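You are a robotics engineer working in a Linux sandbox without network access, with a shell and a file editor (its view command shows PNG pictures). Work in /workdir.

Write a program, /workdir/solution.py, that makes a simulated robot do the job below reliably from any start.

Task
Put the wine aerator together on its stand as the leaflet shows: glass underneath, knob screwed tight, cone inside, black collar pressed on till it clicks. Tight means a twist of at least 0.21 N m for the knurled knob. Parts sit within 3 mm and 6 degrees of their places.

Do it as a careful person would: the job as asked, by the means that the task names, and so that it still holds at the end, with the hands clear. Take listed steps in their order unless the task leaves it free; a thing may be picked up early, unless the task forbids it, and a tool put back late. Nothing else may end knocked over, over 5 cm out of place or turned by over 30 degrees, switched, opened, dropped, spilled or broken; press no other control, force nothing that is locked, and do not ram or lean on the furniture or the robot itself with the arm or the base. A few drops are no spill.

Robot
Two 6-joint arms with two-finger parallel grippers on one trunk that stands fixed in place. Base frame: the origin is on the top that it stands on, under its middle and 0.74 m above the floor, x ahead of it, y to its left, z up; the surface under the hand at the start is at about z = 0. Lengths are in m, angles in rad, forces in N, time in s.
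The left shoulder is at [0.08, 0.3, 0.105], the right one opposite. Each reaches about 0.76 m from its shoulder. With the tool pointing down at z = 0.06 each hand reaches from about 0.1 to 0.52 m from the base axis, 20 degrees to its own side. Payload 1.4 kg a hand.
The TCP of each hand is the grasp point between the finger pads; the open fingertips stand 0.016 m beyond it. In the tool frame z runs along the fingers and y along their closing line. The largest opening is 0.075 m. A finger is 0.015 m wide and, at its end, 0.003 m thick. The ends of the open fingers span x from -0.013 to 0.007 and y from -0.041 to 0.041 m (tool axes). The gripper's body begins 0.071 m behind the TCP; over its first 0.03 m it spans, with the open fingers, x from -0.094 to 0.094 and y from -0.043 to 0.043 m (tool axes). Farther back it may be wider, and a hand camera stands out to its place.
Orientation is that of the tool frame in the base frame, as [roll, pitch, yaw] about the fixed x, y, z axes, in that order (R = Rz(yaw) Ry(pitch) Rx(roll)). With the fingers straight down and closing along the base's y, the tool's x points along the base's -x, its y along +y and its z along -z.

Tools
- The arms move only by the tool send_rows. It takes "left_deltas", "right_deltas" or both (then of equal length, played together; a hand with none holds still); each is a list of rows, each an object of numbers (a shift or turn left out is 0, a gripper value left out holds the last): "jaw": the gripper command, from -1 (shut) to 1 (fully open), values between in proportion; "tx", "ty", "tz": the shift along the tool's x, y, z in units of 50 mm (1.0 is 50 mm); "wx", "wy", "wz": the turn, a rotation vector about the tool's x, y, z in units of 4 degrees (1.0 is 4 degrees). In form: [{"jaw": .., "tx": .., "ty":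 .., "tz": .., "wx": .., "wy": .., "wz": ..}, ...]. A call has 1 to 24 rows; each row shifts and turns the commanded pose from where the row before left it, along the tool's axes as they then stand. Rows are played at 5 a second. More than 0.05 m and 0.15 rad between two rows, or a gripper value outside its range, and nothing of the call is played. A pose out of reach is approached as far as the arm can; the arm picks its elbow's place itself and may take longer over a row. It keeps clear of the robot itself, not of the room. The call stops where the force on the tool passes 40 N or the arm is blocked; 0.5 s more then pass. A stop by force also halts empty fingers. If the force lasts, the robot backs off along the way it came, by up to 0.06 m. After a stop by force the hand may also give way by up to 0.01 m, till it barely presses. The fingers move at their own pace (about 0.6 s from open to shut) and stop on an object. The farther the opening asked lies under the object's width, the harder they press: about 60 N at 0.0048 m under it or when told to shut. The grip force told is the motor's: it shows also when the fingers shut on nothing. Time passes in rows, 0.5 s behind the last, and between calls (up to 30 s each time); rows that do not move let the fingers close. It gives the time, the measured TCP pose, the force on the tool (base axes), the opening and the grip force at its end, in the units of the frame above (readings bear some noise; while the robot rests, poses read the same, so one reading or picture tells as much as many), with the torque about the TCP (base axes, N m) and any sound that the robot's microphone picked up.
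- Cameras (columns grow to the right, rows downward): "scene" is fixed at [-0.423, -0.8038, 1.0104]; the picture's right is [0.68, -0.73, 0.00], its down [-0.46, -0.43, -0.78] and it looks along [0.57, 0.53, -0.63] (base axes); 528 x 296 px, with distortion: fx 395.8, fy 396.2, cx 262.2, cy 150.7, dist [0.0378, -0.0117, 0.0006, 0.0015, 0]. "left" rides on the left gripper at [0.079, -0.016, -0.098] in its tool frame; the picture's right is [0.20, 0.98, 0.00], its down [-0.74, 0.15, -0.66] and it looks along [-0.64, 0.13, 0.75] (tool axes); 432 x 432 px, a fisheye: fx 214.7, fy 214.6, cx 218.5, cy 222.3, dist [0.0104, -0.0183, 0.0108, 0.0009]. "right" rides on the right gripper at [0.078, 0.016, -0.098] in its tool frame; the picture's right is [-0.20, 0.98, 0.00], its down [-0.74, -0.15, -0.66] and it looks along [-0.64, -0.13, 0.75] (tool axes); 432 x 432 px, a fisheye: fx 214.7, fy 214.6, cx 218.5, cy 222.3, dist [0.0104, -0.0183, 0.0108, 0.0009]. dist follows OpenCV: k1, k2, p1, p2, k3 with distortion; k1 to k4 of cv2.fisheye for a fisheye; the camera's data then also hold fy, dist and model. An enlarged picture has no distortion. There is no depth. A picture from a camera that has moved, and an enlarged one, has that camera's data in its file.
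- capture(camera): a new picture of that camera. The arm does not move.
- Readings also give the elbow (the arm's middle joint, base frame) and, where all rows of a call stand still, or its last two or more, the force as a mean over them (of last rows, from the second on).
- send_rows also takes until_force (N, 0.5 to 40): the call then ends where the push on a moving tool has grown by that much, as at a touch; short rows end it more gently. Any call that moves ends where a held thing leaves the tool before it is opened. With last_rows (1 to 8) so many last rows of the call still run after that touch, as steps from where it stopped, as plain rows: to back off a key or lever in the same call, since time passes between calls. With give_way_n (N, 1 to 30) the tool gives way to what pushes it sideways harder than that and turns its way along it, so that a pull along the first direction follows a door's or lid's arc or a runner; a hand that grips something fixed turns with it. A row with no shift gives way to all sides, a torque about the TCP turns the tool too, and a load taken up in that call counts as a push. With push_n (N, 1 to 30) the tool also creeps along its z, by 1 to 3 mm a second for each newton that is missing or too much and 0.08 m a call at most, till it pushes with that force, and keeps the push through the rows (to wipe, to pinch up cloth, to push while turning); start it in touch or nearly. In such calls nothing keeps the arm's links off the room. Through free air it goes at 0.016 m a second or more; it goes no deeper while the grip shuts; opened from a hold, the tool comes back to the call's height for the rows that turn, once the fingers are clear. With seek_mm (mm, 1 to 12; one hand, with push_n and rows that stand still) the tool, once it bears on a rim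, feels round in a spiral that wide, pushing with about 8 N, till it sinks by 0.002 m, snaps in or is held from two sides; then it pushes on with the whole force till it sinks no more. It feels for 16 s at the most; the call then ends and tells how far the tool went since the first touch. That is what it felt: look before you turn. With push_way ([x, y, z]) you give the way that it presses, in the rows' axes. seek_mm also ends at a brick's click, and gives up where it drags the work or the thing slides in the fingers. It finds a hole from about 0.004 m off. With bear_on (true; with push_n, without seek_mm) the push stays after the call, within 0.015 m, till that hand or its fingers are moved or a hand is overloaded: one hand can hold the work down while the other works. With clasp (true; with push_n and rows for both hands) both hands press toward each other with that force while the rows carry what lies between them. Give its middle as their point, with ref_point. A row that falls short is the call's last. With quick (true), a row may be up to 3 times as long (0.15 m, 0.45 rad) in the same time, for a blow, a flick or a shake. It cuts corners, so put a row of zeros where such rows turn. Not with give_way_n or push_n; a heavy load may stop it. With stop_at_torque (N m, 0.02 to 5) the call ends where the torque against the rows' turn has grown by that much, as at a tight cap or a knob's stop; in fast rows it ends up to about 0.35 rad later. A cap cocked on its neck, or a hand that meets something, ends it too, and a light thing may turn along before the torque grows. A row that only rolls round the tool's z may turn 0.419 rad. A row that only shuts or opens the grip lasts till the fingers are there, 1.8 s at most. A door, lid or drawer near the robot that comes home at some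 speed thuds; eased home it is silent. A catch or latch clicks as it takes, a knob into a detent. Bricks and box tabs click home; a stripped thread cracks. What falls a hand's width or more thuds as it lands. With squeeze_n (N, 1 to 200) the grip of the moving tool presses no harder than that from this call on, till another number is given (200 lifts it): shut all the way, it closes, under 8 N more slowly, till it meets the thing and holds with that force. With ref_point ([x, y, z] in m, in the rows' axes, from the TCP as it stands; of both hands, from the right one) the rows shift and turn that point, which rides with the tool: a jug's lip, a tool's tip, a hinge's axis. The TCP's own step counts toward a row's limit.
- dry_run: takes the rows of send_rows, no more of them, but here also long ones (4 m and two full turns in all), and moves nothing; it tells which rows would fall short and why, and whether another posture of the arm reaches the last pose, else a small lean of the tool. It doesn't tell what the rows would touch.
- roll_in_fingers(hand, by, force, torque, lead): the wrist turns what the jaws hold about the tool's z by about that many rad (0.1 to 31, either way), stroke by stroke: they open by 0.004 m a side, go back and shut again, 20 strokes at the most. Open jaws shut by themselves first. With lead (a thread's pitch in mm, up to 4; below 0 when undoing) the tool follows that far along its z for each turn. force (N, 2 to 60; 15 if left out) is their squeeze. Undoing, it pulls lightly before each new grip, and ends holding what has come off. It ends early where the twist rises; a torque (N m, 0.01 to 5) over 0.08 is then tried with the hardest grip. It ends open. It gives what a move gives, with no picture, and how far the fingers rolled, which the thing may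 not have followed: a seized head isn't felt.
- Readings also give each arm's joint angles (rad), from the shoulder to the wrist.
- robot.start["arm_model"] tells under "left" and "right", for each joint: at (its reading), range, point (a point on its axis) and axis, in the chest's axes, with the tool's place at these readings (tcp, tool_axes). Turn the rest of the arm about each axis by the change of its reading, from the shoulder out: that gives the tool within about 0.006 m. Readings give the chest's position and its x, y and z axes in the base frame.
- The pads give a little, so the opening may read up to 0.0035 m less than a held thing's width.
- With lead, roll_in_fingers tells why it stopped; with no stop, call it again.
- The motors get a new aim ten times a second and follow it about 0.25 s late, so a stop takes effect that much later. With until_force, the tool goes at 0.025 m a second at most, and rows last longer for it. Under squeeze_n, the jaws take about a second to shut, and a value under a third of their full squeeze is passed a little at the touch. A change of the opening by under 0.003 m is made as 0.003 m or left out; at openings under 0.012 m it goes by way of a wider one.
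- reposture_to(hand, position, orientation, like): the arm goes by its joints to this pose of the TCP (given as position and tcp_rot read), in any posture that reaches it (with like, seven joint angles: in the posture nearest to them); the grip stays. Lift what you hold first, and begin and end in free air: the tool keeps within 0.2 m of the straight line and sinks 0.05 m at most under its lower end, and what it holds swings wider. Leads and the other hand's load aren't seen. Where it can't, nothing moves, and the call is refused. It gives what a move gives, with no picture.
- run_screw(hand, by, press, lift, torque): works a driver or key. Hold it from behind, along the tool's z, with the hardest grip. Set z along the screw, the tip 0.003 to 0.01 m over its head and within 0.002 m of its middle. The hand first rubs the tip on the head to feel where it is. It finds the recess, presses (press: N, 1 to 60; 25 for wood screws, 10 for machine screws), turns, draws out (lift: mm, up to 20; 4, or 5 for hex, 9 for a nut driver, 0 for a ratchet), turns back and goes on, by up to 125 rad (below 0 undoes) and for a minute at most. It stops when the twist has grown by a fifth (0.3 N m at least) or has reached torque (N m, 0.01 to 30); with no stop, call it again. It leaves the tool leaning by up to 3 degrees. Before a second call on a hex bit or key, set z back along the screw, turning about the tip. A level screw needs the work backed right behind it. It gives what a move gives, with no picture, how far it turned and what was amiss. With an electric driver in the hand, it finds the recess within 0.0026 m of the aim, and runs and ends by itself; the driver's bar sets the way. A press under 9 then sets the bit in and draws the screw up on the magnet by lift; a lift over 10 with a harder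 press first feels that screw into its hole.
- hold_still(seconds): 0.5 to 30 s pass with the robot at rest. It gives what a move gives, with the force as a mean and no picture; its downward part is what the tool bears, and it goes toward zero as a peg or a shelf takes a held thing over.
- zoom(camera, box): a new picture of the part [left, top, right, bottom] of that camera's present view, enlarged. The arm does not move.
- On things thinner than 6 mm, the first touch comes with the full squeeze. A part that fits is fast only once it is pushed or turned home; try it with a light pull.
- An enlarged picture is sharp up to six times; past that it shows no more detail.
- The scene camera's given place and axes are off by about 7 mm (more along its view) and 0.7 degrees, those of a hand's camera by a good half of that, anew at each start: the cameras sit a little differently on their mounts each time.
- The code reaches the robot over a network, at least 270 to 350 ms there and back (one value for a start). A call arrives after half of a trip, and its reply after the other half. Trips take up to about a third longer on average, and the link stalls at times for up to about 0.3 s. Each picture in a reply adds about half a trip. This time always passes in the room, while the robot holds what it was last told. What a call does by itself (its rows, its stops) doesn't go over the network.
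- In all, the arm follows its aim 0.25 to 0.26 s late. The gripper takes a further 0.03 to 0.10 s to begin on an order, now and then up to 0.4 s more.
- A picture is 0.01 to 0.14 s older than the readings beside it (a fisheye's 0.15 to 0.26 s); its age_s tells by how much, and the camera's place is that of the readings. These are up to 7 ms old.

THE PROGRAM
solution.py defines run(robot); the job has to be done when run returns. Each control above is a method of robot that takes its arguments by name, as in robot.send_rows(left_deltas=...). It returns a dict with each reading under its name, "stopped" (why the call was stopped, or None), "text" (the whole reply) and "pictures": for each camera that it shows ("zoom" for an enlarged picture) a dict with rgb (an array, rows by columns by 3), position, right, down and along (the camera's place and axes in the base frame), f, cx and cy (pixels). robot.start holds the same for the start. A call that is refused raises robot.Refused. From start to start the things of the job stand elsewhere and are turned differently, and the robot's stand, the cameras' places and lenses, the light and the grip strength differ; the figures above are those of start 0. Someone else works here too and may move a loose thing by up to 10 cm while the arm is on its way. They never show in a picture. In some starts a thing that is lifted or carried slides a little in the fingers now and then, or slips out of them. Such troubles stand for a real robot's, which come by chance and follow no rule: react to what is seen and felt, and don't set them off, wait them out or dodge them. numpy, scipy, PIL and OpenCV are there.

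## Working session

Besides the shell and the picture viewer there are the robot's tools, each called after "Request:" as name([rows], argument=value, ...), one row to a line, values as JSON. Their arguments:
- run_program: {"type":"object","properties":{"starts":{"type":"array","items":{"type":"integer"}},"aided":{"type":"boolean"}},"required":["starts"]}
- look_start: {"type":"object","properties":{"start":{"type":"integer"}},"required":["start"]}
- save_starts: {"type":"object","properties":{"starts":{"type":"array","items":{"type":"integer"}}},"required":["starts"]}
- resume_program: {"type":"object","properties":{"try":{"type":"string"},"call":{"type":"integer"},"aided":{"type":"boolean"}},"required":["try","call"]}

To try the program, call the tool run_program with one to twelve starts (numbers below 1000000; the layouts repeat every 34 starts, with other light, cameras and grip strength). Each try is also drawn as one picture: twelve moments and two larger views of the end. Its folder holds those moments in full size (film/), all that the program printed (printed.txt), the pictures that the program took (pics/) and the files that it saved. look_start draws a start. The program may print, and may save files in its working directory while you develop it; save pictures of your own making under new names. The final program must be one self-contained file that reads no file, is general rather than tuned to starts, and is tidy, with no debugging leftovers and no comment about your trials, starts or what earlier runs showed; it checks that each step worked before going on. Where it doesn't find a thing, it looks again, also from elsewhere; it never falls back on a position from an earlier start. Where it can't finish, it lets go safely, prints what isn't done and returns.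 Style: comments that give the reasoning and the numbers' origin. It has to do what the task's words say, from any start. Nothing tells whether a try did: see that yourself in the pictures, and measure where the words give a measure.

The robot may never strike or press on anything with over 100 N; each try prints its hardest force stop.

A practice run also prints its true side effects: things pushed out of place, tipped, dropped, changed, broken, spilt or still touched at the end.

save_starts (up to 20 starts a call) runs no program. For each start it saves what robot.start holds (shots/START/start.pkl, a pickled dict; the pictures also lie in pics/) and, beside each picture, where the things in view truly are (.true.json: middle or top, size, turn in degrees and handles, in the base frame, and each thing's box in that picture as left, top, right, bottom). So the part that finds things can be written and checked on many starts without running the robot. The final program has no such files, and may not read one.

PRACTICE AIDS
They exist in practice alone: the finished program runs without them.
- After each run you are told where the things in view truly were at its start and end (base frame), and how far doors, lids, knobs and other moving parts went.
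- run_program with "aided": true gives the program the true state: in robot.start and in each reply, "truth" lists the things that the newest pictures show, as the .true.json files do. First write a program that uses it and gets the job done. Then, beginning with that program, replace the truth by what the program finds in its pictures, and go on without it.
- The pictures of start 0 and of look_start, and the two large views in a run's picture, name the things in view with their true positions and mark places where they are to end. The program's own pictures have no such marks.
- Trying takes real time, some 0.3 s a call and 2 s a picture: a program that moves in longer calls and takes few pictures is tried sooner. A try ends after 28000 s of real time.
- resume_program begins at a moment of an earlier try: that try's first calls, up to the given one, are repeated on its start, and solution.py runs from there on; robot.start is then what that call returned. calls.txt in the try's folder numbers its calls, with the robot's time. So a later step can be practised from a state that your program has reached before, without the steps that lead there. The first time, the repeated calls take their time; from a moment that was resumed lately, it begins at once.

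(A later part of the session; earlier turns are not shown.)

```bash
cd /workdir && cat src/belief.py src/plan.py
```

```text
def spread(mm, degrees):
    """A covariance of shifts and turns from their standard deviations, one or three of each."""
    return np.diag(np.r_[np.broadcast_to(mm, 3) / 1000, np.radians(np.broadcast_to(degrees, 3))] ** 2)


class Belief:
    """One Kalman filter over all that is uncertain: the cameras' mounts, the arms' joints and the things.

    Each frame has a pose in its parent (None is the table) and six error states; an arm has six for its
    joints' offsets and six for their play. As all share one covariance, an error that is common to a held
    part and its seat drops out of the move between them."""

    def __init__(self):
        self.parent, self.local, self.joints = {}, {}, {}
        self.error = {hand + kind: np.zeros(6) for hand in SIDE for kind in (" offset", " play")}
        self.error.update({name + " size": np.zeros(1) for name in SHAPES})
        widths = dict.fromkeys(["scene camera", "left camera", "right camera", *SHAPES], 6) | {name: len(x) for name, x in self.error.items()}
        self.slot = {name: slice(end - widths[name], end) for name, end in zip(widths, itertools.accumulate(widths.values()))}
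        self.P = np.zeros((sum(widths.values()),) * 2)
        for hand in SIDE:
            self.redraw(hand + " offset", np.diag([0.03] * 5 + [0.05]) ** 2)
            self.relax(hand)
        for name in SHAPES:
            self.redraw(name + " size", SIZE ** 2)

    def loosen(self, name, cov):
        self.P[self.slot[name], self.slot[name]] += cov

    def redraw(self, name, cov):
        """Drop all that was learnt of these states."""
        self.P[self.slot[name]] = self.P[:, self.slot[name]] = 0
        self.loosen(name, cov)
        if name in self.error:
            self.error[name][:] = 0

    def put(self, name, parent, T, cov):
        self.parent[name], self.local[name] = parent, T
        self.redraw(name, cov)

    def forget(self, name):
        self.parent.pop(name, None)
        self.local.pop(name, None)

    def correction(self, hand):
        return self.error[hand + " offset"] + self.error[hand + " play"]

    def frame(self, name):
        """A frame's pose, and the twists by which it moves with each state."""
        if name is None or name in SIDE:
            J = np.zeros((6, len(self.P)))
            if name is None:
                return np.eye(4), J
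            q = self.joints[name] + self.correction(name)
            J[:, self.slot[name + " offset"]] = J[:, self.slot[name + " play"]] = joint_twists(name, q)
            return fk(name, q), J
        T, J = self.frame(self.parent[name])
        T = T @ self.local[name]
        J[:, self.slot[name]] += own_twists(T)
        return T, J

    def pose(self, name):
        return self.frame(name)[0]

    def seen_from(self, name, other):
        """A frame's pose, and its shift and turn against another frame for each state."""
        T, J = self.frame(name)
        return T, about(T[:3, 3]) @ (J - self.frame(other)[1])

    def doubt(self, name, other):
        D = self.seen_from(name, other)[1]
        return D @ self.P @ D.T

    def moved(self, hand, q):
        """Take new joint readings. The play is drawn anew as a joint turns; sag makes the offsets drift."""
        travel = abs(q - self.joints.get(hand, q))
        self.joints[hand] = q
        s, keep = self.slot[hand + " play"], np.exp(-np.maximum(travel - 0.001, 0) / 0.08)
        self.error[hand + " play"] *= keep
        self.P[s] *= keep[:, None]
        self.P[:, s] *= keep
        self.loosen(hand + " play", np.diag(1 - keep ** 2) * PLAY ** 2)
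        self.loosen(hand + " offset", np.eye(6) * DRIFT ** 2 * min(np.linalg.norm(travel), 1))

    def relax(self, hand, size=PLAY):
        """Draw the play anew: under load the links give way beyond what the motors read, and spring back after."""
        self.redraw(hand + " play", np.eye(6) * size ** 2)

    def root(self, name):
        """The thing on the table or in a hand that this one rides on."""
        return self.root(self.parent[name]) if self.parent[name] in SHAPES else name

    def learn(self, D, H, g):
        """Take a measurement of D x in information form: its cost is x' D' H D x / 2 - g' D x."""
        K = self.P @ D.T @ np.linalg.inv(np.eye(len(H)) + H @ D @ self.P @ D.T)
        x = K @ g
        self.P -= K @ H @ D @ self.P
        self.P = (self.P + self.P.T) / 2
        for name, s in self.slot.items():
            if name in self.error:
                self.error[name] += x[s]
            elif name in self.local:
                self.local[name] = self.local[name] @ pose(rot(x[s][3:]), x[s][:3])

@dataclasses.dataclass
class Grip:
    """A way to hold a part."""
    hand: str
    tool: np.ndarray   # the tool's pose in the part's frame
    width: float
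    cost: float
    bite: np.ndarray   # the point between the pads, in the part's frame
    turns: float       # how freely the part turns about its axis there, from 0 to 1

    def play(self, mm, degrees):
        """A covariance for the part's pose in the fingers. They centre it and square it up, but let it slide and swivel."""
        closing = self.tool[:3, 1]
        A = own_twists(pose(np.c_[np.cross(closing, UP), closing, UP], self.bite))
        return A @ spread(mm * np.array([1, 0.3, 1]), degrees * np.array([0.3, 1, self.turns])) @ A.T

    @property
    def key(self):
        return self.hand, self.tool.tobytes()

    @property
    def opening(self):
        """Coming in, the jaws leave 9 mm a side for what is not known of the part's place."""
        return min(self.width + 0.018, 0.075)

    @property
    def parting(self):
        """Letting go, 6 mm a side will do, and 4 mm on the cone's stem."""
        return min(self.width + (0.012 if self.width > 0.015 else 0.008), 0.075)


@dataclasses.dataclass
class Visit:
    """How a hand comes to a part, or leaves it, at one place."""
    cost: float
    grip: Grip
    spin: np.ndarray = None   # a turn about the part's axis under which it looks the same
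    way: np.ndarray = None    # from the grip to where the open jaws are clear of it


@dataclasses.dataclass
class Plan:
    """How to take a part and set it down: in its seat, or at a spot on the table."""
    cost: float
    take: Visit = None
    give: Visit = None
    spot: np.ndarray = None


def cheapest(options):
    return min((option for option in options if np.isfinite(option.cost)), key=lambda option: option.cost, default=None)


def spins(name):
    n = STEPS[name].ways or 36
    return turn(2, np.arange(n) * 2 * np.pi / n)


def grips(name, steep=False):
    """The jaws close across the part's axis and lean about their closing line.

    With a positive lean the camera is low and sees under the part; about 30 degrees is best for that, and for the
    wrist's reach over the stand. Steep leans are for a part that lies on its side."""
    step = STEPS[name]
    leans = (-55, -42, -30, -18, -5, 10, 20, 28, 36, 43, 48, 53, 60) + ((-85, -70, 68, 76, 88) if steep else ())
    for k, (bite, width, turns) in enumerate(step.bites):
        for a, lean, hand in itertools.product(np.radians(turns), leans, SIDE):
            tool = shift(*np.array(bite) / 1000) @ turn(2, a) @ turn(1, np.pi - np.radians(lean)) @ shift(z=-step.pad / 1000)
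            turning = 0 if not step.ways else 1 if len(turns) > 2 else 0.05
            yield Grip(hand, tool, width / 1000, 0.4 * k + abs(np.sin(a)) + abs(lean - 30) / 60, np.array(bite) / 1000, turning)


def moved_by(T, way):
    return pose(p=way) @ T


def push_bias(hand, q, point, force):
    """By how much the soft joints' aim has to lead for the tool to bear straight down at a point."""
    return joint_twists(hand, q).T @ np.r_[-force * UP, np.cross(point, -force * UP)] / STIFFNESS


def outside(hull, P):
    """How far points lie outside a convex outline on the table."""
    return (P[..., :2] @ hull.equations[:, :2].T + hull.equations[:, 2]).max(-1)


class Planner:
    """Finds grips and paths that are in reach and keep clear of all that the belief holds."""

    def __init__(self, belief):
        self.belief = belief
        self.rest = {hand: belief.joints[hand] for hand in SIDE}
        around = np.array([unit(v) for v in itertools.product((-1, 0, 1), repeat=2)])
        robot = np.vstack([MAST_BALLS[:, :4], *(np.column_stack(arm_balls(hand, self.rest[hand], 0.075)[:2]) for hand in SIDE)])
        plates = [(0.06 + x, 0.3 * s + y) for x in (-0.035, 0.035) for y in (-0.1, 0.1) for s in (1, -1)]
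        self.free = ConvexHull(np.vstack([(robot[:, None, :2] + robot[:, None, 3:] * around).reshape(-1, 2), plates]))
        self.table, self.floor = None, 0
        self.failed = collections.Counter()
        self.barred = {hand: [] for hand in SIDE}

    def map_room(self):
        """Walls may be near, but none runs between the robot and the things; between the things there is table."""
        things = self.things()
        feet = {name: apply(T, SHAPES[name].skin)[:, :2] for name, T in things.items()}
        self.free = ConvexHull(np.vstack([self.free.points, *feet.values()]))
        self.table = ConvexHull(np.vstack([*feet.values(), [(0.06, -0.2), (0.06, 0.2)]]))

    def solve(self, hand, T):
        """The joints as they are to read for a true tool pose, and their margin to the limits."""
        q, margin = ik(hand, T)
        q = q - self.belief.correction(hand)
        return q, np.minimum(margin + 0.03, np.minimum(q - Q_LOW, Q_HIGH - q).min(-1))

    def things(self, without=()):
        b = self.belief
        return {name: b.pose(name) for name in SHAPES if name in b.local and name not in without and b.parent[name] not in SIDE}

    def clearance(self, hand, Q, opening, things, other_joints, load=None):
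        """For each row of joints: the least room beyond the wanted air, up to 0.03 m, and the reach out of known space."""
        P, radii, air = arm_balls(hand, Q + self.belief.correction(hand), opening, load)
        gap = P[..., 2] - self.floor
        need = radii + air
        for name, T in things.items():
            shape = SHAPES[name]
            near = np.linalg.norm(P - apply(T, shape.middle), axis=-1) < shape.radius + need + 0.03
            if near.any():
                gap[near] = np.minimum(gap[near], shape.distance(apply(inv(T), P[near])) - (0.015 if name == "leaflet" else 0))
        other = OTHER[hand]
        centres, r, _ = arm_balls(other, other_joints, 0.075)
        fixed = np.vstack([MAST_BALLS[:12, :4] + [0, 0, 0, 0.004], np.c_[centres, r + 0.02][r > 0.01]])
        big = radii > 0.0025
        gap[:, big] = np.minimum(gap[:, big], Balls(fixed[:, :3], fixed[:, 3]).distance(P[:, big]))
        own = len(UPPER_BALLS) + len(FORE_BALLS)
        gap[:, own:] = np.minimum(gap[:, own:], guard_distance(P[:, own:]))
        for k in range(len(UPPER_BALLS)):
            gap[:, own + 2:] = np.minimum(gap[:, own + 2:], np.linalg.norm(P[:, own + 2:] - P[:, k:k + 1], axis=-1) - radii[k])
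        return np.minimum((gap - need).min(-1), 0.03), np.maximum(outside(self.free, P[:, big]) + radii[big], 0).max(-1)

    def cost(self, hand, stations, opening, things):
        """What speaks against each of several series of tool poses; infinite where one is out of reach or collides."""
        Q, margin = self.solve(hand, stations)
        margin = margin.min(0)
        cost = 3 * np.maximum(0.3 - margin, 0) + 0.5 * abs(Q[0, :, 4]) + 0.15 * abs(Q[0, :, 5])
        cost[margin < 0.05] = np.inf
        for q in self.barred[hand]:
            cost += 5 * np.exp(-(((Q - q) / 0.5) ** 2).sum(-1)).max(0)
        room, over = np.ones(len(cost)), np.zeros(len(cost))
        for rows in Q:
            ok = np.isfinite(cost)
            if not ok.any():
                break
            r, o = self.clearance(hand, rows[ok], opening, things, self.rest[OTHER[hand]])
            room[ok], over[ok] = np.minimum(room[ok], r), np.maximum(over[ok], o)
            cost[(room < 0) | (over > 0.12)] = np.inf
        return cost + 100 * np.maximum(0.004 - room, 0) + 12 * over

    def visit(self, name, grip, T, rise, opening, turns=None, extra=None):
        """The best way to have the part at pose T in this grip, with room to raise it and for the open jaws to come or go.

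        The jaws come along their own line; where the arm lacks the reach for that, from above or level."""
        turns = spins(name) if turns is None else turns
        tool = T @ turns @ grip.tool
        things = {**self.things(), name: T}
        cost = self.cost(grip.hand, np.array([moved_by(tool, u * rise * UP) for u in (0, 0.5, 1)]), opening, things)
        cost += 0 if extra is None else extra(tool)
        best = np.argsort(cost)[:min(8, np.isfinite(cost).sum())]
        back = -tool[best, :3, 2]
        options = []
        for k, way in enumerate((back, 0.7 * unit(0.2 * back + UP), unit(back * [1, 1, 0.25]))):
            stations = np.array([moved_by(tool[best], u * STAND_OFF * way) for u in (0.3, 0.6, 1)])
            total = grip.cost + self.failed[name, grip.key] + cost[best] + 0.5 * self.cost(grip.hand, stations, opening, things) + 0.5 * k
            options += [Visit(c, grip, turns[i], STAND_OFF * w) for c, i, w in zip(total, best, way)]
        return cheapest(options) or Visit(np.inf, grip)

    def rise(self, name):
        """How far a part is lifted straight up; from a seat it has to come all the way out."""
        return 0.03 if self.belief.parent[name] is None else STEPS[name].depth / 1000 + HOVER

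    def take(self, name, grip):
        return self.visit(name, grip, self.belief.pose(name), self.rise(name), grip.opening)

    def give(self, name, grip):
        """How to set a part into its seat, with the seat's mouth in the camera's view and, for the collar, room to press."""
        step = STEPS[name]
        T = self.belief.pose(step.on) @ seat_of(name)
        mouth = T[:3, 3] + step.depth / 1000 * UP

        def extra(tool):
            ray = unit(apply(inv(moved_by(tool, (step.depth / 1000 + 0.004) * UP) @ MOUNT[grip.hand]), mouth[None])[:, 0])
            cost = 10 * np.maximum(np.arccos(ray[:, 2]) - 0.7, 0)
            if name == "collar":
                Q = self.solve(grip.hand, tool)[0]
                Q = Q + [push_bias(grip.hand, q, mouth, PRESS) for q in Q]
                cost += 20 * np.maximum(0.05 - np.minimum(Q - Q_LOW, Q_HIGH - Q).min(-1), 0)
            return cost

        return self.visit(name, grip, T, step.depth / 1000 + HOVER, grip.parting, extra=extra)

    def relay(self, name, takes, gives, later):
        """A free place on the table where one grip can set the part down and another can take it up again later."""
        shape, things = SHAPES[name], {**later.things([name]), **self.things([name])}
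        rests = RESTS[name][:2 if name == "column" else 1]
        rng = np.random.default_rng(0)
        kind = rng.integers(len(rests), size=4000)
        poses = pose(p=rng.uniform([0.05, -0.7, 0], [0.6, 0.7, 0], (4000, 3))) @ turn(2, rng.uniform(0, 2 * np.pi, 4000)) @ rests[kind]
        P = apply(poses, shape.skin)
        robot = np.vstack([MAST_BALLS[:2], *FOOT_BALLS.values()])
        room = np.min([Balls(robot[:, :3], robot[:, 3] + 0.05).distance(P), *(SHAPES[n].distance(apply(inv(T), P)) for n, T in things.items())], (0, 2))
        good = np.nonzero((room > 0.03) & (outside(self.table, P).max(1) < 0))[0][:500 if STEPS[name].ways else 80]
        # Stood on end, the column tips at 7 degrees: that is the last choice.
        poses, total, chosen = poses[good], 8 * np.maximum(0.08 - room[good], 0) + 7 * kind[good], []
        for planner, visits in ((self, takes), (later, gives))[:2 if gives else 1]:
            visits = [v for hand in SIDE for v in sorted((v for v in visits if v.grip.hand == hand), key=lambda v: v.cost)[:12]]
            costs, things = [], planner.things([name])
            for v in visits:
                tool = (poses[:, None] @ spins(name)[::1 if STEPS[name].ways else 2] @ v.grip.tool).reshape(-1, 4, 4)
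                stations = np.array([tool, moved_by(tool, 0.03 * UP), moved_by(tool, -STAND_OFF * tool[:, :3, 2])])
                costs.append(v.cost + planner.cost(v.grip.hand, stations, v.grip.opening, things).reshape(len(poses), -1).min(1))
            total = total + np.min(costs, 0)
            chosen.append([visits[i] for i in np.argmin(costs, 0)])
        for i in np.argsort(total)[:min(10, np.isfinite(total).sum())]:
            give = self.visit(name, chosen[0][i].grip, poses[i], 0.03, chosen[0][i].grip.opening)
            if np.isfinite(give.cost):
                return Plan(total[i] + 3, chosen[0][i], give, poses[i])
        return Plan(np.inf)

    def takes(self, name):
        lying = self.belief.pose(name)[2, 2] < 0.7
        return [take for grip in grips(name, lying or name == "column") if np.isfinite((take := self.take(name, grip)).cost)]

    def gives(self, name):
        return [give for grip in grips(name, name == "column") if np.isfinite((give := self.give(name, grip)).cost)]

    def direct(self, name, takes):
        return cheapest(Plan(take.cost + give.cost, take, give) for take in takes for give in [self.give(name, take.grip)])

    def plan(self, name, held=None):
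        """How to bring a part to its seat; by way of the table, where no one grip serves well at both ends."""
        takes = [Visit(0, held)] if held else self.takes(name)
        plans = [self.direct(name, takes) or Plan(np.inf)]
        if plans[0].cost > 9 and takes and (gives := self.gives(name)):
            plans.append(self.relay(name, takes, gives, self))
        return cheapest(plans)

    def rescue(self, name):
        """How to move a part now, if the growing stand would bar the way to it by the time of its step."""
        later = copy.copy(self)
        later.belief = copy.deepcopy(self.belief)
        for other in itertools.takewhile(name.__ne__, STEPS):
            later.belief.put(other, STEPS[other].on, seat_of(other), spread(0, 0))
        costs = [min((take.cost for take in planner.takes(name)), default=np.inf) for planner in (self, later)]
        if costs[1] > costs[0] + 1.5 and (gives := later.gives(name)):
            return cheapest([self.relay(name, self.takes(name), gives, later)])
        return None

    def strokes(self):
        """The grip, the arrival and half the arc for turning the knob; 100 degrees at most, for the wrist's sake."""
        step = np.radians(5)
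        turns, things = turn(2, np.arange(72) * step), self.things()
        options = []
        for grip in grips("knob"):
            ends = [self.belief.pose("column") @ shift(z=z) for z in (KNOB_HOME, seat_of("knob")[2, 3])]
            cost = self.cost(grip.hand, np.array([T @ turns @ grip.tool for T in ends]), grip.parting, {n: T for n, T in things.items() if n != "knob"})
            for half in (10, 8, 6, 4, 3):
                worst = np.max([np.roll(cost, k) for k in range(-half, half + 1)], 0)
                if np.isfinite(worst.min()):
                    visit = self.visit("knob", grip, ends[1], 0, grip.opening, turns[[worst.argmin()]])
                    visit.cost, visit.half = visit.cost + worst.min() + 16 / half, half * step
                    options.append(visit)
        return cheapest(options)

    def choose_rest(self, hand):
        """A high pose for the idle arm: out of the other's way to the stand, inside the space that is known to be free,
        and with its camera on the stand. Each time this is asked anew, the directions that were chosen before count less."""
        bends = ((-0.15, 1.25, 1.2), (-0.15, 1.25, 1.4), (-0.15, 0.85, 1.3))
        Q = np.array([[yaw, *bend, side, roll] for yaw in np.radians(np.arange(-60, 91, 15)) for bend in bends
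                      for side in (0, -0.4, 0.4, -0.8, 0.8) for roll in (0, -0.8, 0.8, -1.5, 1.5)])
        room, over = self.clearance(hand, Q, 0.075, self.things(), self.rest[OTHER[hand]])
        P, base = arm_balls(hand, Q, 0.075)[0][:, len(UPPER_BALLS):], self.belief.pose("base")[:3, 3]
        lane = np.linspace(base + 0.25 * UP, [0.06, -0.3 * SIDE[hand], 0.35], 6)
        far = np.linalg.norm(P[:, :, None] - lane, axis=-1).min(1)
        rays = unit(apply(inv(fk(hand, Q) @ MOUNT[hand]), base + np.outer([0, 0.2], UP)))
        askew = np.clip(np.arccos(rays[..., 2]).max(1) - 0.65, 0, 1)
        cost = 100 * (0.03 - room) + 12 * over + 5 * np.maximum(0.4 - far[:, 0], 0) + 8 * np.maximum(0.25 - far.min(1), 0)
        cost += askew + abs(Q[:, [0, 4, 5]]) @ [0.1, 0.1, 0.03] + [self.failed[hand, round(yaw / 0.6)] for yaw in Q[:, 0]]
        self.rest[hand] = Q[cost.argmin()]
        self.failed[hand, round(self.rest[hand][0] / 0.6)] += 1

    def lookouts(self, hand):
        """High poses from which a hand's camera looks down over the table, and what speaks against each."""
        bends = ((-0.15, 1.25, 1.45), (-0.5, 1.7, 1.45), (0.1, 1.3, 1.45))
        Q = np.array([[yaw, *bend, side, 0] for yaw in np.radians(np.arange(-75, 91, 15)) for bend in bends for side in (0, -0.35, 0.35)])
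        room, over = self.clearance(hand, Q, 0.075, self.things(), self.belief.joints[OTHER[hand]])
        good = (room > 0.02) & (over < 0.1)
        return Q[good], 10 * over[good]

    def path(self, hand, start, goal, opening, load=None):
        """Joint waypoints from start to goal, or None: the shortest way through a net of poses, its legs checked as needed.

        The net is first made of raised and drawn-in poses over both ends, then also of random ones near these."""
        things, other = self.things(), self.belief.joints[OTHER[hand]]
        ends = np.array([start, goal])
        room, over = self.clearance(hand, ends, opening, things, other, load)

        def vias(q):
            T = fk(hand, q)
            inward = np.r_[[0.06, 0.3 * SIDE[hand]] - T[:2, 3], 0]
            moves = [z * UP + pull * unit(inward) for z in (0.03, 0.07, 0.13, 0.22, 0.32) for pull in (0, np.linalg.norm(inward) - 0.27)]
            return [*ik(hand, moved_by(T, moves))[0], [q[0], -0.15, 1.25, 1.2, 0, 0], [q[0], -0.15, 0.85, 1.3, 0, 0]]

        def allowed(Q, most, limit):
            """The room asked for grows from what there is at the ends to the most on the way."""
            away = np.linalg.norm(fk(hand, Q)[:, None, :3, 3] - fk(hand, ends)[:, :3, 3], axis=-1)
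            wanted = np.minimum((np.minimum(room, 0.004) - 0.003 + 7 * most * away).min(1), most)
            have, out = self.clearance(hand, Q, opening, things, other, load)
            return (have >= wanted) & (out < over.max() + limit)

        rng = np.random.default_rng(0)
        seeds = np.array([*ends, *vias(start), *vias(goal)])
        for extra, most, limit in ((0, 0.02, 0.02), (0, 0.02, 0.06), (120, 0.015, 0.06), (200, 0.006, 0.15)):
            nodes = seeds[rng.integers(len(seeds), size=extra)] + rng.normal(size=(extra, 6)) * rng.uniform(0.05, 0.4, (extra, 1))
            nodes = np.clip(np.vstack([seeds[2:], nodes]), Q_LOW + 0.06, Q_HIGH - 0.06)
            nodes = np.vstack([ends, nodes[allowed(nodes, most, limit)]])
            tips = fk(hand, nodes)[:, :3, 3]
            length = np.linalg.norm(tips - tips[:, None], axis=-1) + 0.05 * abs(nodes - nodes[:, None]).sum(-1) + 0.03
            checked = set()
            for _ in range(600):
                before = dijkstra(length, indices=1, return_predecessors=True)[1]
                if before[0] < 0:
                    break
                way = [0]
                while way[-1] != 1:
                    way.append(before[way[-1]])
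                legs = [leg for leg in zip(way, way[1:]) if leg not in checked]
                if not legs:
                    return nodes[way]
                i, j = legs[-1] if legs[-1][1] == 1 else legs[0]
                if allowed(np.linspace(nodes[i], nodes[j], 2 + int(abs(nodes[i] - nodes[j]).max() / 0.04)), most, limit).all():
                    checked |= {(i, j), (j, i)}
                else:
                    length[i, j] = length[j, i] = np.inf
        return None
```

```bash
cd /workdir && cat src/rig.py src/find.py
```

```text
class Trouble(Exception):
    """A step did not go as planned; the job takes stock and goes on from what it then sees."""


class Rig:
    """The robot's arms and cameras, tied to the belief."""

    def __init__(self, robot):
        self.robot, self.belief, self.opening, self.grip, self.heard = robot, Belief(), {}, {}, ""
        self.read(robot.start)
        self.planner = Planner(self.belief)
        self.aim = {hand: read_pose(robot.start, hand) for hand in SIDE}
        self.lens = {camera: View(picture) for camera, picture in robot.start["pictures"].items()}
        T = self.lens["scene"].T
        self.belief.put("scene camera", None, T, spread(np.array([7, 7, 14]), 0.7))
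        for hand in SIDE:
            self.belief.put(hand + " camera", hand, MOUNT[hand], spread(3.5, 0.35))

    def read(self, reply):
        self.reply = reply
        for hand in SIDE:
            q, finer = read_joints(reply, hand), ik(hand, read_pose(reply, hand))[0]
            self.belief.moved(hand, finer if abs(finer - q).max() < 0.02 else q)
            self.opening[hand] = reply[hand + "_gripper_width"]

    def call(self, control, **arguments):
        try:
            reply = getattr(self.robot, control)(**arguments)
        except self.robot.Refused as refusal:
            raise Trouble(f"{control} was refused: {refusal}")
        self.heard += "".join(row for row in reply["text"].splitlines() if row.startswith("heard"))
        return reply

    def held(self, hand):
        return next((name for name in PARTS if self.belief.parent.get(name) == hand), None)

    # ---- moving

    def send(self, hand, rows, **options):
        for i in range(0, len(rows), 24):
            self.read(self.call("send_rows", **{hand + "_deltas": rows[i:i + 24]}, **options))
            if self.reply["stopped"]:
                self.aim[hand] = read_pose(self.reply, hand)
                raise Trouble(f"the {hand} arm stopped: {self.reply['stopped']}")
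            # The robot's own guard holds a row back without stopping the call. A few millimetres of tremble don't matter.
            short = re.search(r"would meet.*?short by ([.\d]+) m", self.reply["text"])
            if short and float(short[1]) > 0.007:
                self.aim[hand] = read_pose(self.reply, hand)
                self.planner.barred[hand].append(self.belief.joints[hand])
                raise Trouble(f"the {hand} arm comes too near the robot itself")

    def play(self, hand, Q):
        """Command these joint readings one after the other, as rows of at most 0.035 m and 0.12 rad."""
        rows = []
        for goal in fk(hand, Q):
            for T in line(self.aim[hand], goal, 0.035, 0.12):
                D = inv(self.aim[hand]) @ T
                steps = np.r_[D[:3, 3] / 0.05, rotvec(D[:3, :3]) / np.radians(4)]
                rows.append(dict(zip(("tx", "ty", "tz", "wx", "wy", "wz"), steps.tolist())))
                self.aim[hand] = T
        self.send(hand, rows)

    def jaws(self, hand, opening, squeeze=200):
        self.send(hand, [{"jaw": float(np.clip(opening / 0.0375 - 1, -1, 1))}], squeeze_n=squeeze)

    def shaken(self, hand, Q, swing=0.9):
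        """Joint waypoints with a tremble that lifts the joints' friction, dying away at the last one."""
        reach = np.linalg.norm(fk(hand, Q[-1])[:2, 3] - [0.06, 0.3 * SIDE[hand]])
        band = np.array([0.005, 0.002 + 0.031 * reach, -0.0115, 0.012, 0.010, 0.0085])
        size = np.r_[np.full(len(Q) - 1, swing), np.linspace(1.85, 0.4, 12), 0]
        Q = np.vstack([Q, np.tile(Q[-1], (12, 1))])
        return Q + (size * (-1) ** np.arange(len(Q)))[:, None] * band

    def anchor(self, hand):
        """At rest in free air the tool hangs where its command puts it, so the reading tells the command's sag."""
        now = read_pose(self.reply, hand)
        d = between(self.aim[hand], now)
        self.aim[hand] = nudge(self.aim[hand], d * (0.4 if np.linalg.norm(d[:3]) < 0.002 else 0.8), self.aim[hand][:3, 3])

    def ease(self, hand, T, step=0.008, free=True, bias=0):
        """Go straight to a true tool pose, to about half a millimetre."""
        q = np.clip(self.planner.solve(hand, T)[0], Q_LOW + 0.02, Q_HIGH - 0.02)
        if np.linalg.norm(between(fk(hand, q + self.belief.correction(hand)), T)[:3]) > 0.02:
            raise Trouble(f"a pose is out of the {hand} arm's reach")
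        self.play(hand, self.shaken(hand, ik(hand, line(self.aim[hand], fk(hand, q + bias), step, 0.05))[0]))
        if free:
            self.anchor(hand)

    def travel(self, hand, q):
        """Go round everything to these joint readings."""
        name = self.held(hand)
        load = None if name is None else balls((apply(self.belief.local[name], SHAPES[name].skin), 3, 4))
        way = self.planner.path(hand, self.belief.joints[hand], q, self.opening[hand], load)
        if way is None:
            raise Trouble(f"the {hand} arm finds no free path")
        Q = []
        for a, b in zip(way, way[1:]):
            tips = fk(hand, np.linspace(a, b, 9))[:, :3, 3]
            n = int(max(np.linalg.norm(np.diff(tips, axis=0), axis=1).sum() / 0.022, abs(b - a).max() / 0.07)) + 2
            u = np.linspace(0, 1, n + 1)[1:, None]
            Q += [*(a + (b - a) * (u - 0.6 * np.sin(2 * np.pi * u) / (2 * np.pi))), b]
        self.play(hand, np.vstack([Q, self.shaken(hand, q[None])]))
        self.anchor(hand)

    # ---- looking

    def blank(self, camera):
        """The camera's view as it is believed to stand, without a new picture."""
        view = copy.copy(self.lens[camera])
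        view.T = self.belief.pose(camera + " camera")
        view.camera = camera
        return view

    def picture(self, camera, P=None):
        """A new picture, enlarged so that it just holds the points P if they are given."""
        view = self.blank(camera)
        box = None if P is None else view.box(P)
        if box is None:
            picture = self.call("capture", camera=camera)["pictures"][camera]
        else:
            picture = self.call("zoom", camera=camera, box=box)["pictures"]["zoom"]
        new = View(picture)
        new.T, new.camera = view.T, camera
        return new

    def screens(self, camera, name):
        """What may hide a thing from a camera: shape, pose and slack."""
        b = self.belief
        found = [(SHAPES[other], b.pose(other), -0.0003) for other in SHAPES if other in b.local and other != name]
        rough = [MAST_BALLS[:, :4], *(foot[:, :4] for foot in FOOT_BALLS.values())]
        for hand in SIDE:
            found.append((gripper(round(self.opening[hand] * 1000)), b.pose(hand), 0.0006 if hand == camera else 0.002))
            if hand != camera:
                centres, radii, _ = arm_balls(hand, b.joints[hand] + b.correction(hand), self.opening[hand])
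                rough.append(np.c_[centres, radii][radii > 0.015])
        rough = np.vstack(rough)
        return found + [(Balls(rough[:, :3], rough[:, 3]), np.eye(4), 0.0)]

    def match(self, view, name, shape=None):
        """Fit a thing in a picture. Gives how good the fit is (None: out of sight) and what the belief could learn from it."""
        b, frame = self.belief, view.camera + " camera"
        view.T = b.pose(frame)
        T0, D = b.seen_from(name, frame)
        screens = self.screens(view.camera, name) if shape is None else ()
        shape = shape or SHAPES[name]
        E = outline(view, shape, T0, screens)
        if len(E) < 25:
            return None, None
        P = apply(T0, E[:, :3])
        if name in SHAPES:
            # A thing that is 1 % smaller than its model seems 1 % farther away.
            ray = P.mean(0) - view.T[:3, 3]
            T0, D[:3, b.slot[name + " size"]] = moved_by(T0, b.error[name + " size"] * ray), ray[:, None]
        floor = fit_floor(view, P, T0[:3, 3]) * (5 if name == "glass" else 1)
        cov = D @ b.P @ D.T + floor + spread(0.3, 0.3)
        T, H, quality = locate(view, shape, T0, cov, screens)
        x, info = between(T0, T), np.linalg.inv(cov)
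        self.note(view, name, T0, T, quality, x @ info @ x, len(E), cov)
        soften = np.linalg.inv(np.eye(6) + H @ floor)
        return quality * (x @ info @ x < 30), (D, soften @ H, soften @ (H + info) @ x)

    def pushed(self, name, mm):
        """Allow that a thing on the table has been pushed a little, and turned by as many degrees."""
        if self.belief.parent[name] is None:
            self.belief.loosen(name, on_table(self.belief.pose(name), mm, mm * (name in TURNED), 0))

    def jolted(self, name, mm, degrees):
        """Allow that a part has shifted in the fingers or in its seat."""
        grip = self.grip.get(self.belief.parent[name])
        self.belief.loosen(name, grip.play(mm, degrees) if grip else play_of(name, mm, degrees))

    def measure(self, view, name, roam=False):
        """Learn from a thing's fit if that is good. With roam, a fit in doubt has to stand against the best one nearby."""
        b = self.belief
        quality, lesson = self.match(view, name)
        if quality is None:
            return None
        if roam and quality < SURE_FIT:
            kept = b.P.copy()
            self.pushed(b.root(name), 8 if b.parent[name] is None else 4)
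            if b.parent[name] is not None:
                self.jolted(name, 4, 6)
            rival = self.match(view, name)
            if (rival[0] or 0) > 1.25 * max(quality, GOOD_FIT):
                quality, lesson = rival
            else:
                b.P = kept
        if quality >= GOOD_FIT:
            b.learn(*lesson)
        return bool(quality >= GOOD_FIT)

    def note(self, *a):
        pass

    def look(self, camera, names, P=None, roam=False):
        """Measure things in one picture of the points P, or of the first thing as a whole."""
        view = self.blank(camera)
        T = self.belief.pose(names[0])
        E = outline(view, SHAPES[names[0]], T, self.screens(camera, names[0]), 2.0 if camera in SIDE else 0.7)
        if len(E) < 12:
            return dict.fromkeys(names)
        P = apply(T, E[:, :3]) if P is None else P
        doubt = self.belief.doubt(names[0], camera + " camera")[:3, :3]
        margin = 0.007 + 2.5 * np.sqrt(np.trace(doubt) / 2)
        view = self.picture(camera, (P[:, None] + margin * np.vstack([np.eye(3), -np.eye(3)])).reshape(-1, 3))
        return {name: self.measure(view, name, roam) for name in names}

    def look_aside(self, hand, names, P=None):
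        """Measure things with the two cameras that don't ride on this hand: they see what it can only judge by size."""
        for camera in ("scene", OTHER[hand]):
            self.look(camera, names, P)

    def find_fingers(self, hand):
        """The open fingers in a hand's picture tell how its camera sits on the mount."""
        quality, lesson = self.match(self.blank(hand), hand, gripper(round(self.opening[hand] * 1000), True))
        if (quality or 0) >= GOOD_FIT:
            self.belief.learn(*lesson)

    def say(self, *a):
        pass

def table_grid(step):
    """Points of the table's plane on which a thing of the job can lie: in front of the robot and within an arm's reach."""
    x, y = np.meshgrid(np.arange(-0.12, 0.82, step), np.arange(-0.78, 0.78, step))
    return np.stack([x, y, 0 * x], -1)[(np.hypot(x - 0.06, abs(y) - 0.3) < 0.76) & (np.hypot(x, y) < 0.92)]


SPOTS = table_grid(0.03)


class Finder(Rig):

    def __init__(self, robot):
        super().__init__(robot)
        self.lost = {}

    def lose(self, name):
        """Strike a thing and all on it from the belief, and note where it was last."""
        b = self.belief
        for other in [other for other, parent in b.parent.items() if parent == name]:
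            self.lose(other)
        self.lost[name] = b.pose(name)[:3, 3]
        b.forget(name)

    def confirm(self, hand, names, P=None, needed=False):
        """Measure things with a hand's camera. Where that fails on the first, the others try; else it counts as lost."""
        names = list(dict.fromkeys(names))
        for name, seen in self.look(hand, names, P, True).items():
            if seen is False or (seen is None and needed and name == names[0]):
                if not any(self.look(camera, [name], roam=True)[name] for camera in (hand, "scene", OTHER[hand])):
                    self.lose(name)
                    raise Trouble(f"the {name} is not where it was")

    def panorama(self, camera, P, grain=0.0009):
        """Enlarged pictures of the points P, put together as one, with pixels of about that size at the points.

        Each is exposed for itself, so its colours are brought to those of a plain picture."""
        plain = self.picture(camera)
        C = apply(inv(plain.T), P)
        u = plain.pixels(C)
        C = C[(abs(C[:, :2]) < 1.2 * C[:, 2:]).all(1) & (u > 0).all(1) & (u < plain.size).all(1)]
        if len(C) < 10:
            return None
        flat = C[:, :2] / C[:, 2:]
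        low, span = flat.min(0) - 0.02, np.ptp(flat, axis=0) + 0.04
        f = min(np.clip(np.median(C[:, 2]) / grain, 1.3 * plain.f[0], 6 * plain.f[0]), 1500 / np.sqrt(span.prod()))
        whole = copy.copy(plain)
        whole.f, whole.c, whole.model, whole.size = np.array([f, f]), -low * f, None, (span * f).astype(int)
        x, y = np.meshgrid(*(low[k] + np.arange(whole.size[k], dtype=np.float32) / f for k in (0, 1)))
        at = plain.pixels(np.stack([x, y, np.ones_like(x)], -1)).astype(np.float32)
        ground = cv2.remap(plain.rgb, at, None, cv2.INTER_CUBIC, borderMode=cv2.BORDER_REPLICATE)
        whole.rgb = ground.copy()
        step = span / np.ceil(span * f / (0.9 * plain.size))
        for cell in np.unique(((flat - low) / step).astype(int), axis=0):
            corners = low + (cell + [[-0.05, -0.05], [1.05, 1.05]]) * step
            tile = self.picture(camera, apply(plain.T, np.c_[corners, [1, 1]]))
            if tile.model in (None, "pinhole"):
                k = f / tile.f
                rgba = np.dstack([tile.rgb, np.full(tile.rgb.shape[:2], 255, np.uint8)])
                rgba = cv2.warpAffine(rgba, np.c_[np.diag(k), whole.c - k * tile.c], tuple(whole.size.tolist()))
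                inside = rgba[..., 3] == 255
                if inside.any():
                    new, old = rgba[inside][:, :3], ground[inside]
                    weight = old.sum(1, float) ** 2 * (old.max(1) < 240) + 1e-3
                    whole.rgb[inside] = np.clip(new * (weight @ (old + 1.0)) / (weight @ (new + 1.0)), 0, 255)
        return whole

    def in_sight(self, camera, joints, P):
        """Which points a camera sees past the robot and the leaflet, with the arms at these joint readings."""
        b, screens = self.belief, [MAST_BALLS[:, :4], *(foot[:, :4] for foot in FOOT_BALLS.values())]
        T = b.pose("scene camera")
        for hand in SIDE:
            q = joints[hand] + b.correction(hand)
            centres, radii, _ = arm_balls(hand, q, 0.075)
            if hand == camera:
                T = fk(hand, q) @ b.local[hand + " camera"]
                radii = np.where(np.linalg.norm(centres - T[:3, 3], axis=1) < 0.06, 0, radii)
            screens.append(np.c_[centres, radii][radii > 0])
        screens = np.vstack(screens)
        C = apply(inv(T), P)
        u = self.lens[camera].pixels(C) / self.lens[camera].size
        seen = (abs(C[:, :2]) < 1.1 * C[:, 2:]).all(1) & (abs(u - 0.5) < 0.47).all(1) & ((C[:, 2] < 0.7) | (camera == "scene"))
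        seen[seen] = ~Balls(screens[:, :3], screens[:, 3]).hides(P[seen], T[:3, 3], 0.008)
        if "leaflet" in b.local:
            back = inv(b.pose("leaflet"))
            seen[seen] = ~SHAPES["leaflet"].hides(apply(back, P[seen]), apply(back, T[:3, 3]), 0.01)
        return seen

    def next_view(self, wanted, fresh):
        """Raise an arm to where its camera, or the scene's past it, sees most of the wanted spots. Gives the hand."""
        options, P = [], SPOTS + 0.02 * UP
        for hand in SIDE:
            if self.held(hand):
                continue
            Q, cost = self.planner.lookouts(hand)
            for q, c in zip(Q, cost):
                joints = {**self.belief.joints, hand: q}
                gain = wanted @ self.in_sight(hand, joints, P) + wanted[fresh] @ self.in_sight("scene", joints, P[fresh])
                options.append((gain / (1 + c), hand, q))
        _, hand, q = max(options, key=lambda option: option[0])
        self.travel(hand, q)
        return hand
```

```bash
cd /workdir && cat src/job.py
```

```text
def ring(T, radius, low, high):
    return apply(T, [(x * radius, y * radius, z) for x, y in ((1, 0), (-1, 0), (0, 1), (0, -1)) for z in (low, high)])


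class Job(Finder):
    """The steps of the leaflet, each checked before the next."""

    def __init__(self, robot):
        super().__init__(robot)
        self.done, self.unchecked = [], list(STEPS)[3:]

    # ---- taking and leaving

    def to_rest(self, hand):
        if abs(self.belief.joints[hand] - self.planner.rest[hand]).max() > 0.1:
            self.travel(hand, self.planner.rest[hand])

    def grasps(self, hand):
        """The pads give, so the opening reads up to 3.5 mm under the part's width."""
        return -0.005 < self.opening[hand] - self.grip[hand].width < 0.003

    def withdraw(self, visit):
        hand = visit.grip.hand
        self.jaws(hand, visit.grip.parting)
        self.belief.relax(hand)
        self.ease(hand, moved_by(self.belief.pose(hand), visit.way))

    @contextlib.contextmanager
    def close_quarters(self, visit, rise):
        """On trouble among the parts, get clear the way the hand came: straight up with a part, else with open jaws."""
        hand = visit.grip.hand
        try:
            yield
        except Trouble:
            self.check_hold(hand)
            if self.held(hand):
                self.belief.relax(hand)
                self.ease(hand, moved_by(self.belief.pose(hand), rise * UP), 0.004)
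            else:
                self.withdraw(visit)
            raise

    def check_hold(self, hand):
        name = self.held(hand)
        if name and not self.grasps(hand):
            self.lose(name)

    def reach(self, name, visit):
        """Bring the open jaws round a part, looking at it three times or more on the way in."""
        hand, b = visit.grip.hand, self.belief

        def tool(back=0):
            return moved_by(b.pose(name) @ visit.spin @ visit.grip.tool, back * visit.way)

        self.to_rest(OTHER[hand])
        self.jaws(hand, visit.grip.opening)
        self.travel(hand, self.planner.solve(hand, tool(1))[0])
        self.pushed(b.root(name), 2)
        self.confirm(hand, [name, b.root(name)], needed=True)
        self.ease(hand, tool(0.55))
        with self.close_quarters(visit, 0):
            self.confirm(hand, [name])
            for _ in range(3):
                self.ease(hand, tool())
                self.confirm(hand, [name])
                miss = np.linalg.norm(between(b.pose(hand), tool())[:3])
                if miss < 0.0013:
                    break
            if miss > 0.005:
                self.planner.barred[hand].append(b.joints[hand])
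                raise Trouble(f"the {hand} hand does not get round the {name}")

    def shut(self, name, grip, squeeze):
        self.grip[grip.hand] = grip
        self.jaws(grip.hand, 0, squeeze)
        if not self.grasps(grip.hand):
            raise Trouble(f"the fingers shut to {self.opening[grip.hand] * 1000:.0f} mm on the {name}")

    def pick(self, name, visit):
        hand, b = visit.grip.hand, self.belief
        rise = self.planner.rise(name)
        self.reach(name, visit)
        with self.close_quarters(visit, 0):
            self.shut(name, visit.grip, STEPS[name].squeeze)
            b.put(name, hand, inv(visit.grip.tool), visit.grip.play(1.5, 2.5))
            self.ease(hand, moved_by(b.pose(hand), rise * UP), 0.004)
        self.confirm(hand, [name])

    def carry(self, name, T):
        """Bring the held part to about this pose, and see how it sits in the fingers there."""
        b = self.belief
        hand = b.parent[name]
        self.to_rest(OTHER[hand])
        self.travel(hand, self.planner.solve(hand, T @ inv(b.local[name]))[0])
        self.jolted(name, 1, 1.5)
        self.confirm(hand, [name])

    def set_down(self, name, visit, spot):
        """Leave the held part on the table; 1 mm of overshoot makes sure that it touches."""
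        hand, b = visit.grip.hand, self.belief
        self.carry(name, moved_by(spot @ visit.spin, 0.03 * UP))
        with self.close_quarters(visit, 0.03):
            for height in (0.008, -0.001):
                self.ease(hand, moved_by(spot @ visit.spin, height * UP) @ inv(b.local[name]), 0.003, free=height > 0)
        b.put(name, None, spot, on_table(spot, 2.5, 2))
        self.withdraw(visit)
        self.confirm(hand, [name], needed=True)

    # ---- fitting

    def seat_view(self, name, hand, aside=False):
        """Measure the held part against the mouth of its seat."""
        b, step = self.belief, STEPS[name]
        mouth = b.pose(step.on) @ seat_of(name) @ shift(z=(step.depth - step.free) / 1000)
        P = ring(mouth, min(SHAPES[name].high[1] + 0.008, 0.04), -0.02, 0.03)
        self.jolted(name, 0.3, 0.4)
        self.confirm(hand, [step.on, name], P)
        if aside:
            self.look_aside(hand, [step.on, name], np.vstack([P, apply(b.pose(name), SHAPES[name].skin)]))

    def line_up(self, name, hand, goal):
        """Let the held part hang at goal() over its seat. The chamfers take up 1.5 mm or more; half of that is aimed for."""
        b = self.belief
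        for k in range(6):
            self.ease(hand, goal() @ inv(b.local[name]), 0.004)
            self.seat_view(name, hand, k < 2)
            off = between(b.pose(name), goal())
            self.say("line up", name, (off[:3] * 1000).round(1), np.degrees(off[3:]).round(1))
            if np.linalg.norm(off[:2]) < (0.0008 if k < 3 else 0.0012) and abs(off[2]) < 0.003 and np.linalg.norm(off[3:]) < 0.015:
                return
        if np.linalg.norm(off[:2]) > 0.002 or np.linalg.norm(off[3:]) > 0.04:
            raise Trouble(f"the {name} can't be lined up with its seat")

    def lower(self, name, hand, goal, mouth):
        """Lower the part for as long as it is seen to follow, and tell whether it has gone in.

        On the chamfers it stops 2.5 mm in at the most. Once it is past them the seat guides it, and its weight takes it home."""
        b, past = self.belief, mouth - min(0.0042, 0.55 * mouth)

        def sink(height, force=0):
            T = goal(height) @ inv(b.local[name])
            self.ease(hand, T, 0.002, False, push_bias(hand, self.planner.solve(hand, T)[0], goal(mouth)[:3, 3], force))
            b.relax(hand, 0.008)
            self.seat_view(name, hand)
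            off = between(goal(0), b.pose(name))
            b.relax(hand)
            self.say("down", name, round(height * 1000, 1), force, (off[:3] * 1000).round(1), np.degrees(off[3:]).round(1))
            return off[2]

        level = sink(max(mouth - 0.006, 0))
        # An aim below the rim bends the soft wrist, which swings the part outward. A plumb force lets it slide down the chamfer.
        for force in (1.5, 3):
            if past <= level < mouth + 0.001:
                level = sink(level, force)
        if level >= past:
            return False
        while level > 0.0015:
            height = level - 0.014 if level > 0.017 else -0.0005
            level = sink(height)
            if height < 0 or level > height + 0.005:
                break
        return True

    def fit(self, name, visit):
        """Set the held part into its seat and let go."""
        hand, b, step = visit.grip.hand, self.belief, STEPS[name]
        depth, mouth = step.depth / 1000, (step.depth - step.free) / 1000

        def goal(height, aside=np.zeros(3), degrees=0):
            return moved_by(b.pose(step.on) @ seat_of(name) @ shift(z=height) @ visit.spin @ turn(2, np.radians(degrees)), aside)

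        self.carry(name, goal(depth + HOVER))
        self.pushed("base", 1)
        b.redraw(step.on + " size", SIZE ** 2)
        for thing in dict.fromkeys(("base", step.on)):
            self.confirm(hand, [thing])
        self.look_aside(hand, ["base"])
        # What is least sure is the distance from the hand's camera, so a part that meets the rim is first tried nearer and farther.
        ray = unit((b.pose(name) - b.pose(hand + " camera"))[:3, 3] * [1, 1, 0])
        with self.close_quarters(visit, depth + 0.004):
            if step.free:
                self.line_up(name, hand, lambda: goal(depth + 0.004))
            for along, across, degrees in PECKS:
                aside = (along * ray + across * np.cross(UP, ray)) / 1000
                self.line_up(name, hand, lambda: goal(mouth + 0.004, aside, degrees))
                if self.lower(name, hand, lambda height: goal(height, aside, degrees), mouth):
                    break
            else:
                raise Trouble(f"the {name} stands on the rim of its seat")
            if name == "collar":
                self.press(hand)
            self.ease(hand, b.pose(hand), free=False)
        b.put(name, step.on, seat_of(name), play_of(name, [0.7, 0.7, 2], [1, 1, 2.5]))
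        self.withdraw(visit)
        self.confirm(hand, [name, step.on], needed=True)

    def seated(self, name):
        """Whether a part is in its place, to two thirds of the 3 mm and 6 degrees that are allowed."""
        b = self.belief
        if b.parent[name] != STEPS[name].on:
            return False
        off = between(seat_of(name), b.local[name])
        self.say("seated?", name, (off[:3] * 1000).round(1), np.degrees(off[3:]).round(1))
        if name == "knob":
            # Once the thread has it, it can't be lifted off; it only has to be turned down.
            return off[2] < 0.0035
        return np.linalg.norm(off[:3]) < 0.0022 and np.linalg.norm(off[3:5 + bool(STEPS[name].ways)]) < np.radians(4)

    def press(self, hand):
        """Bear down on the gripped collar, harder by 4 N at a time, until it is heard to snap."""
        T, mouth = self.belief.pose(hand), apply(self.belief.pose("collar"), 0.02 * UP)
        q = self.planner.solve(hand, T)[0]
        for force in range(4, PRESS + 1, 4):
            if "snap" in self.heard:
                break
            self.ease(hand, T, 0.004, False, push_bias(hand, q, mouth, force))
            self.say("press", force, self.reply[hand + "_wrist_force"], self.heard)
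        self.ease(hand, T, 0.004, False)

    def press_again(self):
        visit = cheapest(self.planner.gives("collar"))
        if visit is None:
            raise Trouble("no grip can press the collar")
        self.reach("collar", visit)
        with self.close_quarters(visit, 0):
            self.shut("collar", visit.grip, STEPS["collar"].squeeze)
            self.press(visit.grip.hand)
        self.withdraw(visit)
        if "snap" not in self.heard:
            raise Trouble("the collar has not clicked")

    def tighten(self):
        """Turn the knob clockwise, stroke by stroke, until it holds the twist TIGHT."""
        b, visit = self.belief, self.planner.strokes()
        if visit is None:
            raise Trouble("no grip can turn the knob")
        hand, half = visit.grip.hand, visit.half

        def tool(angle):
            return b.pose("column") @ shift(z=b.local["knob"][2, 3]) @ visit.spin @ turn(2, angle) @ visit.grip.tool

        def swing(start, end, force=0, lift=0):
            """Turn about the stud while bearing down with that force, and give the twist that the knob then holds."""
            poses = [moved_by(tool(a), lift * UP) for a in np.linspace(start, end, 2 + int(abs(end - start) / 0.13))]
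            Q = self.planner.solve(hand, np.array([*poses, tool(end)] if lift else poses[1:]))[0]
            self.play(hand, self.shaken(hand, Q + [push_bias(hand, q, b.pose("knob")[:3, 3], force) for q in Q]))
            return self.reply[hand + "_wrist_torque"][2]

        def centre():
            self.anchor(hand)
            self.pushed("base", 0.5)
            b.loosen("knob", spread([0, 0, 0.3], 0))
            self.confirm(hand, ["knob", "arm", "column"], ring(b.pose("knob"), 0.03, -0.04, 0.025))

        def firm_stroke(wanted, force):
            """Feel the way in steps of 10 degrees, and stop too if the stand turns along. Gives the last angle and the top twist."""
            stops, before, top = np.linspace(half, -half, 1 + int(2 * half / 0.17)), b.pose("base"), 0
            for start, angle in zip(stops, stops[1:]):
                twist = swing(start, angle, force)
                top = max(top, twist)
                self.say("   step", round(np.degrees(angle)), twist, self.reply[hand + "_wrist_force"])
                if top > 0.12:
                    self.pushed("base", 2)
                    self.look_aside(hand, ["base", "arm"])
                if twist >= wanted or abs(between(before, b.pose("base"))[5]) > np.radians(3):
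                    break
            swing(angle, angle + 0.05)
            return angle + 0.05, top

        self.reach("knob", visit)
        angle, twist, firm, wanted, force = 0, 0, False, TIGHT, HOLD_DOWN
        # The stud's free 7 mm take 5.6 turns.
        needed = 5.6 * np.pi / half
        with self.close_quarters(visit, 0):
            for stroke in range(int(1.4 * needed) + 6):
                self.jaws(hand, visit.grip.parting)
                centre()
                # The fingertips are only 5 mm over the wooden arm, so they go back over it 6 mm higher.
                swing(angle, half, lift=0.006)
                centre()
                if np.linalg.norm(between(b.pose(hand), tool(half))[:2]) > 0.0008:
                    self.ease(hand, tool(half))
                # A light grip slips, at about 0.15 N m, before the stand is dragged round; it serves until the knob is nearly down.
                firm = firm or b.local["knob"][2, 3] < KNOB_HOME + 0.4 * PITCH or twist > 0.12 or stroke > 1.1 * needed
                self.shut("knob", visit.grip, 200 if firm else 18)
                angle, twist = firm_stroke(wanted, force) if firm else (-half, swing(half, -half))
                self.say("stroke", firm, round(b.local["knob"][2, 3] * 1000, 1), round(np.degrees(angle)), twist)
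                if firm and twist >= wanted:
                    break
                if firm and twist > 0.2:
                    # The stand or the pads gave way first: bear down harder, and give up a part of the margin.
                    wanted, force = max(wanted - 0.03, 0.27), min(force + 4, 2 * HOLD_DOWN)
                elif twist < 0.12:
                    b.local["knob"] = shift(z=-PITCH * (half - angle) / (2 * np.pi)) @ b.local["knob"]
            else:
                raise Trouble("the knob does not get tight")
        self.withdraw(visit)
        b.put("arm", "column", seat_of("arm"), play_of("arm", 0.3, [0.4, 0.4, 1.5]))
        b.loosen("knob", spread([0, 0, 0.5], 0))
        self.pushed("base", 2)
        self.confirm(hand, ["base", "arm", "knob"])
        if b.local["knob"][2, 3] > KNOB_HOME + 0.0022:
            raise Trouble("the knob binds before it is down")

    # ---- the whole job

    def move(self, name, plan):
        """Carry out a plan. A grip that leads to trouble is thought less of the next time."""
        try:
            if self.belief.parent[name] not in SIDE:
                self.pick(name, plan.take)
            if plan.spot is None:
                self.fit(name, plan.give)
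            else:
                self.set_down(name, plan.give, plan.spot)
        except Trouble:
            self.planner.failed[name, plan.take.grip.key] += 0.5
            raise

    def put_aside(self, name):
        """Leave a held part on a free spot of the table."""
        plan = self.planner.relay(name, [Visit(0, self.grip[self.belief.parent[name]])], [], self.planner)
        if plan.spot is None:
            raise Trouble(f"no place is found to put the {name} down")
        self.move(name, plan)

    def advance(self, name):
        """Do the next thing that a step needs."""
        b = self.belief
        if not self.seated(name):
            grip = self.grip.get(b.parent[name])
            plan = self.planner.plan(name, grip)
            if grip and (plan is None or self.planner.failed[name, grip.key] >= 1):
                self.put_aside(name)
            elif plan is None:
                for hand in SIDE:
                    self.planner.choose_rest(hand)
                raise Trouble(f"no way is found to bring the {name} to its place")
            else:
                self.say("plan", name, round(plan.cost, 1), plan.take.grip.hand, plan.spot is not None)
                self.move(name, plan)
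            return
        if name == "knob":
            self.tighten()
        if name == "collar" and "snap" not in self.heard:
            self.press_again()
        self.done.append(name)

    def make_room(self):
        """Before anything is built, move those parts away that the stand would come to bar."""
        while self.unchecked:
            name = self.unchecked[0]
            if self.belief.parent[name] in SIDE:
                self.put_aside(name)
            if plan := self.planner.rescue(name):
                self.say("rescue", name)
                self.move(name, plan)
            self.unchecked.pop(0)

    def work(self):
        self.survey()
        troubles = 0
        for _ in range(60):
            try:
                self.find_lost()
                self.done = [name for name in self.done if self.belief.parent[name] == STEPS[name].on]
                todo = [name for name in STEPS if name not in self.done]
                if not todo or troubles >= MOST_TROUBLES:
                    break
                self.make_room()
                self.advance(todo[0])
            except Trouble as trouble:
                troubles += 1
                print(f"Trouble: {trouble}")
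                for hand in SIDE:
                    self.check_hold(hand)
                if troubles > MOST_TROUBLES:
                    break
        for hand in SIDE:
            try:
                if name := self.held(hand):
                    self.put_aside(name)
                self.to_rest(hand)
            except Trouble as trouble:
                print(f"Trouble: {trouble}")
```

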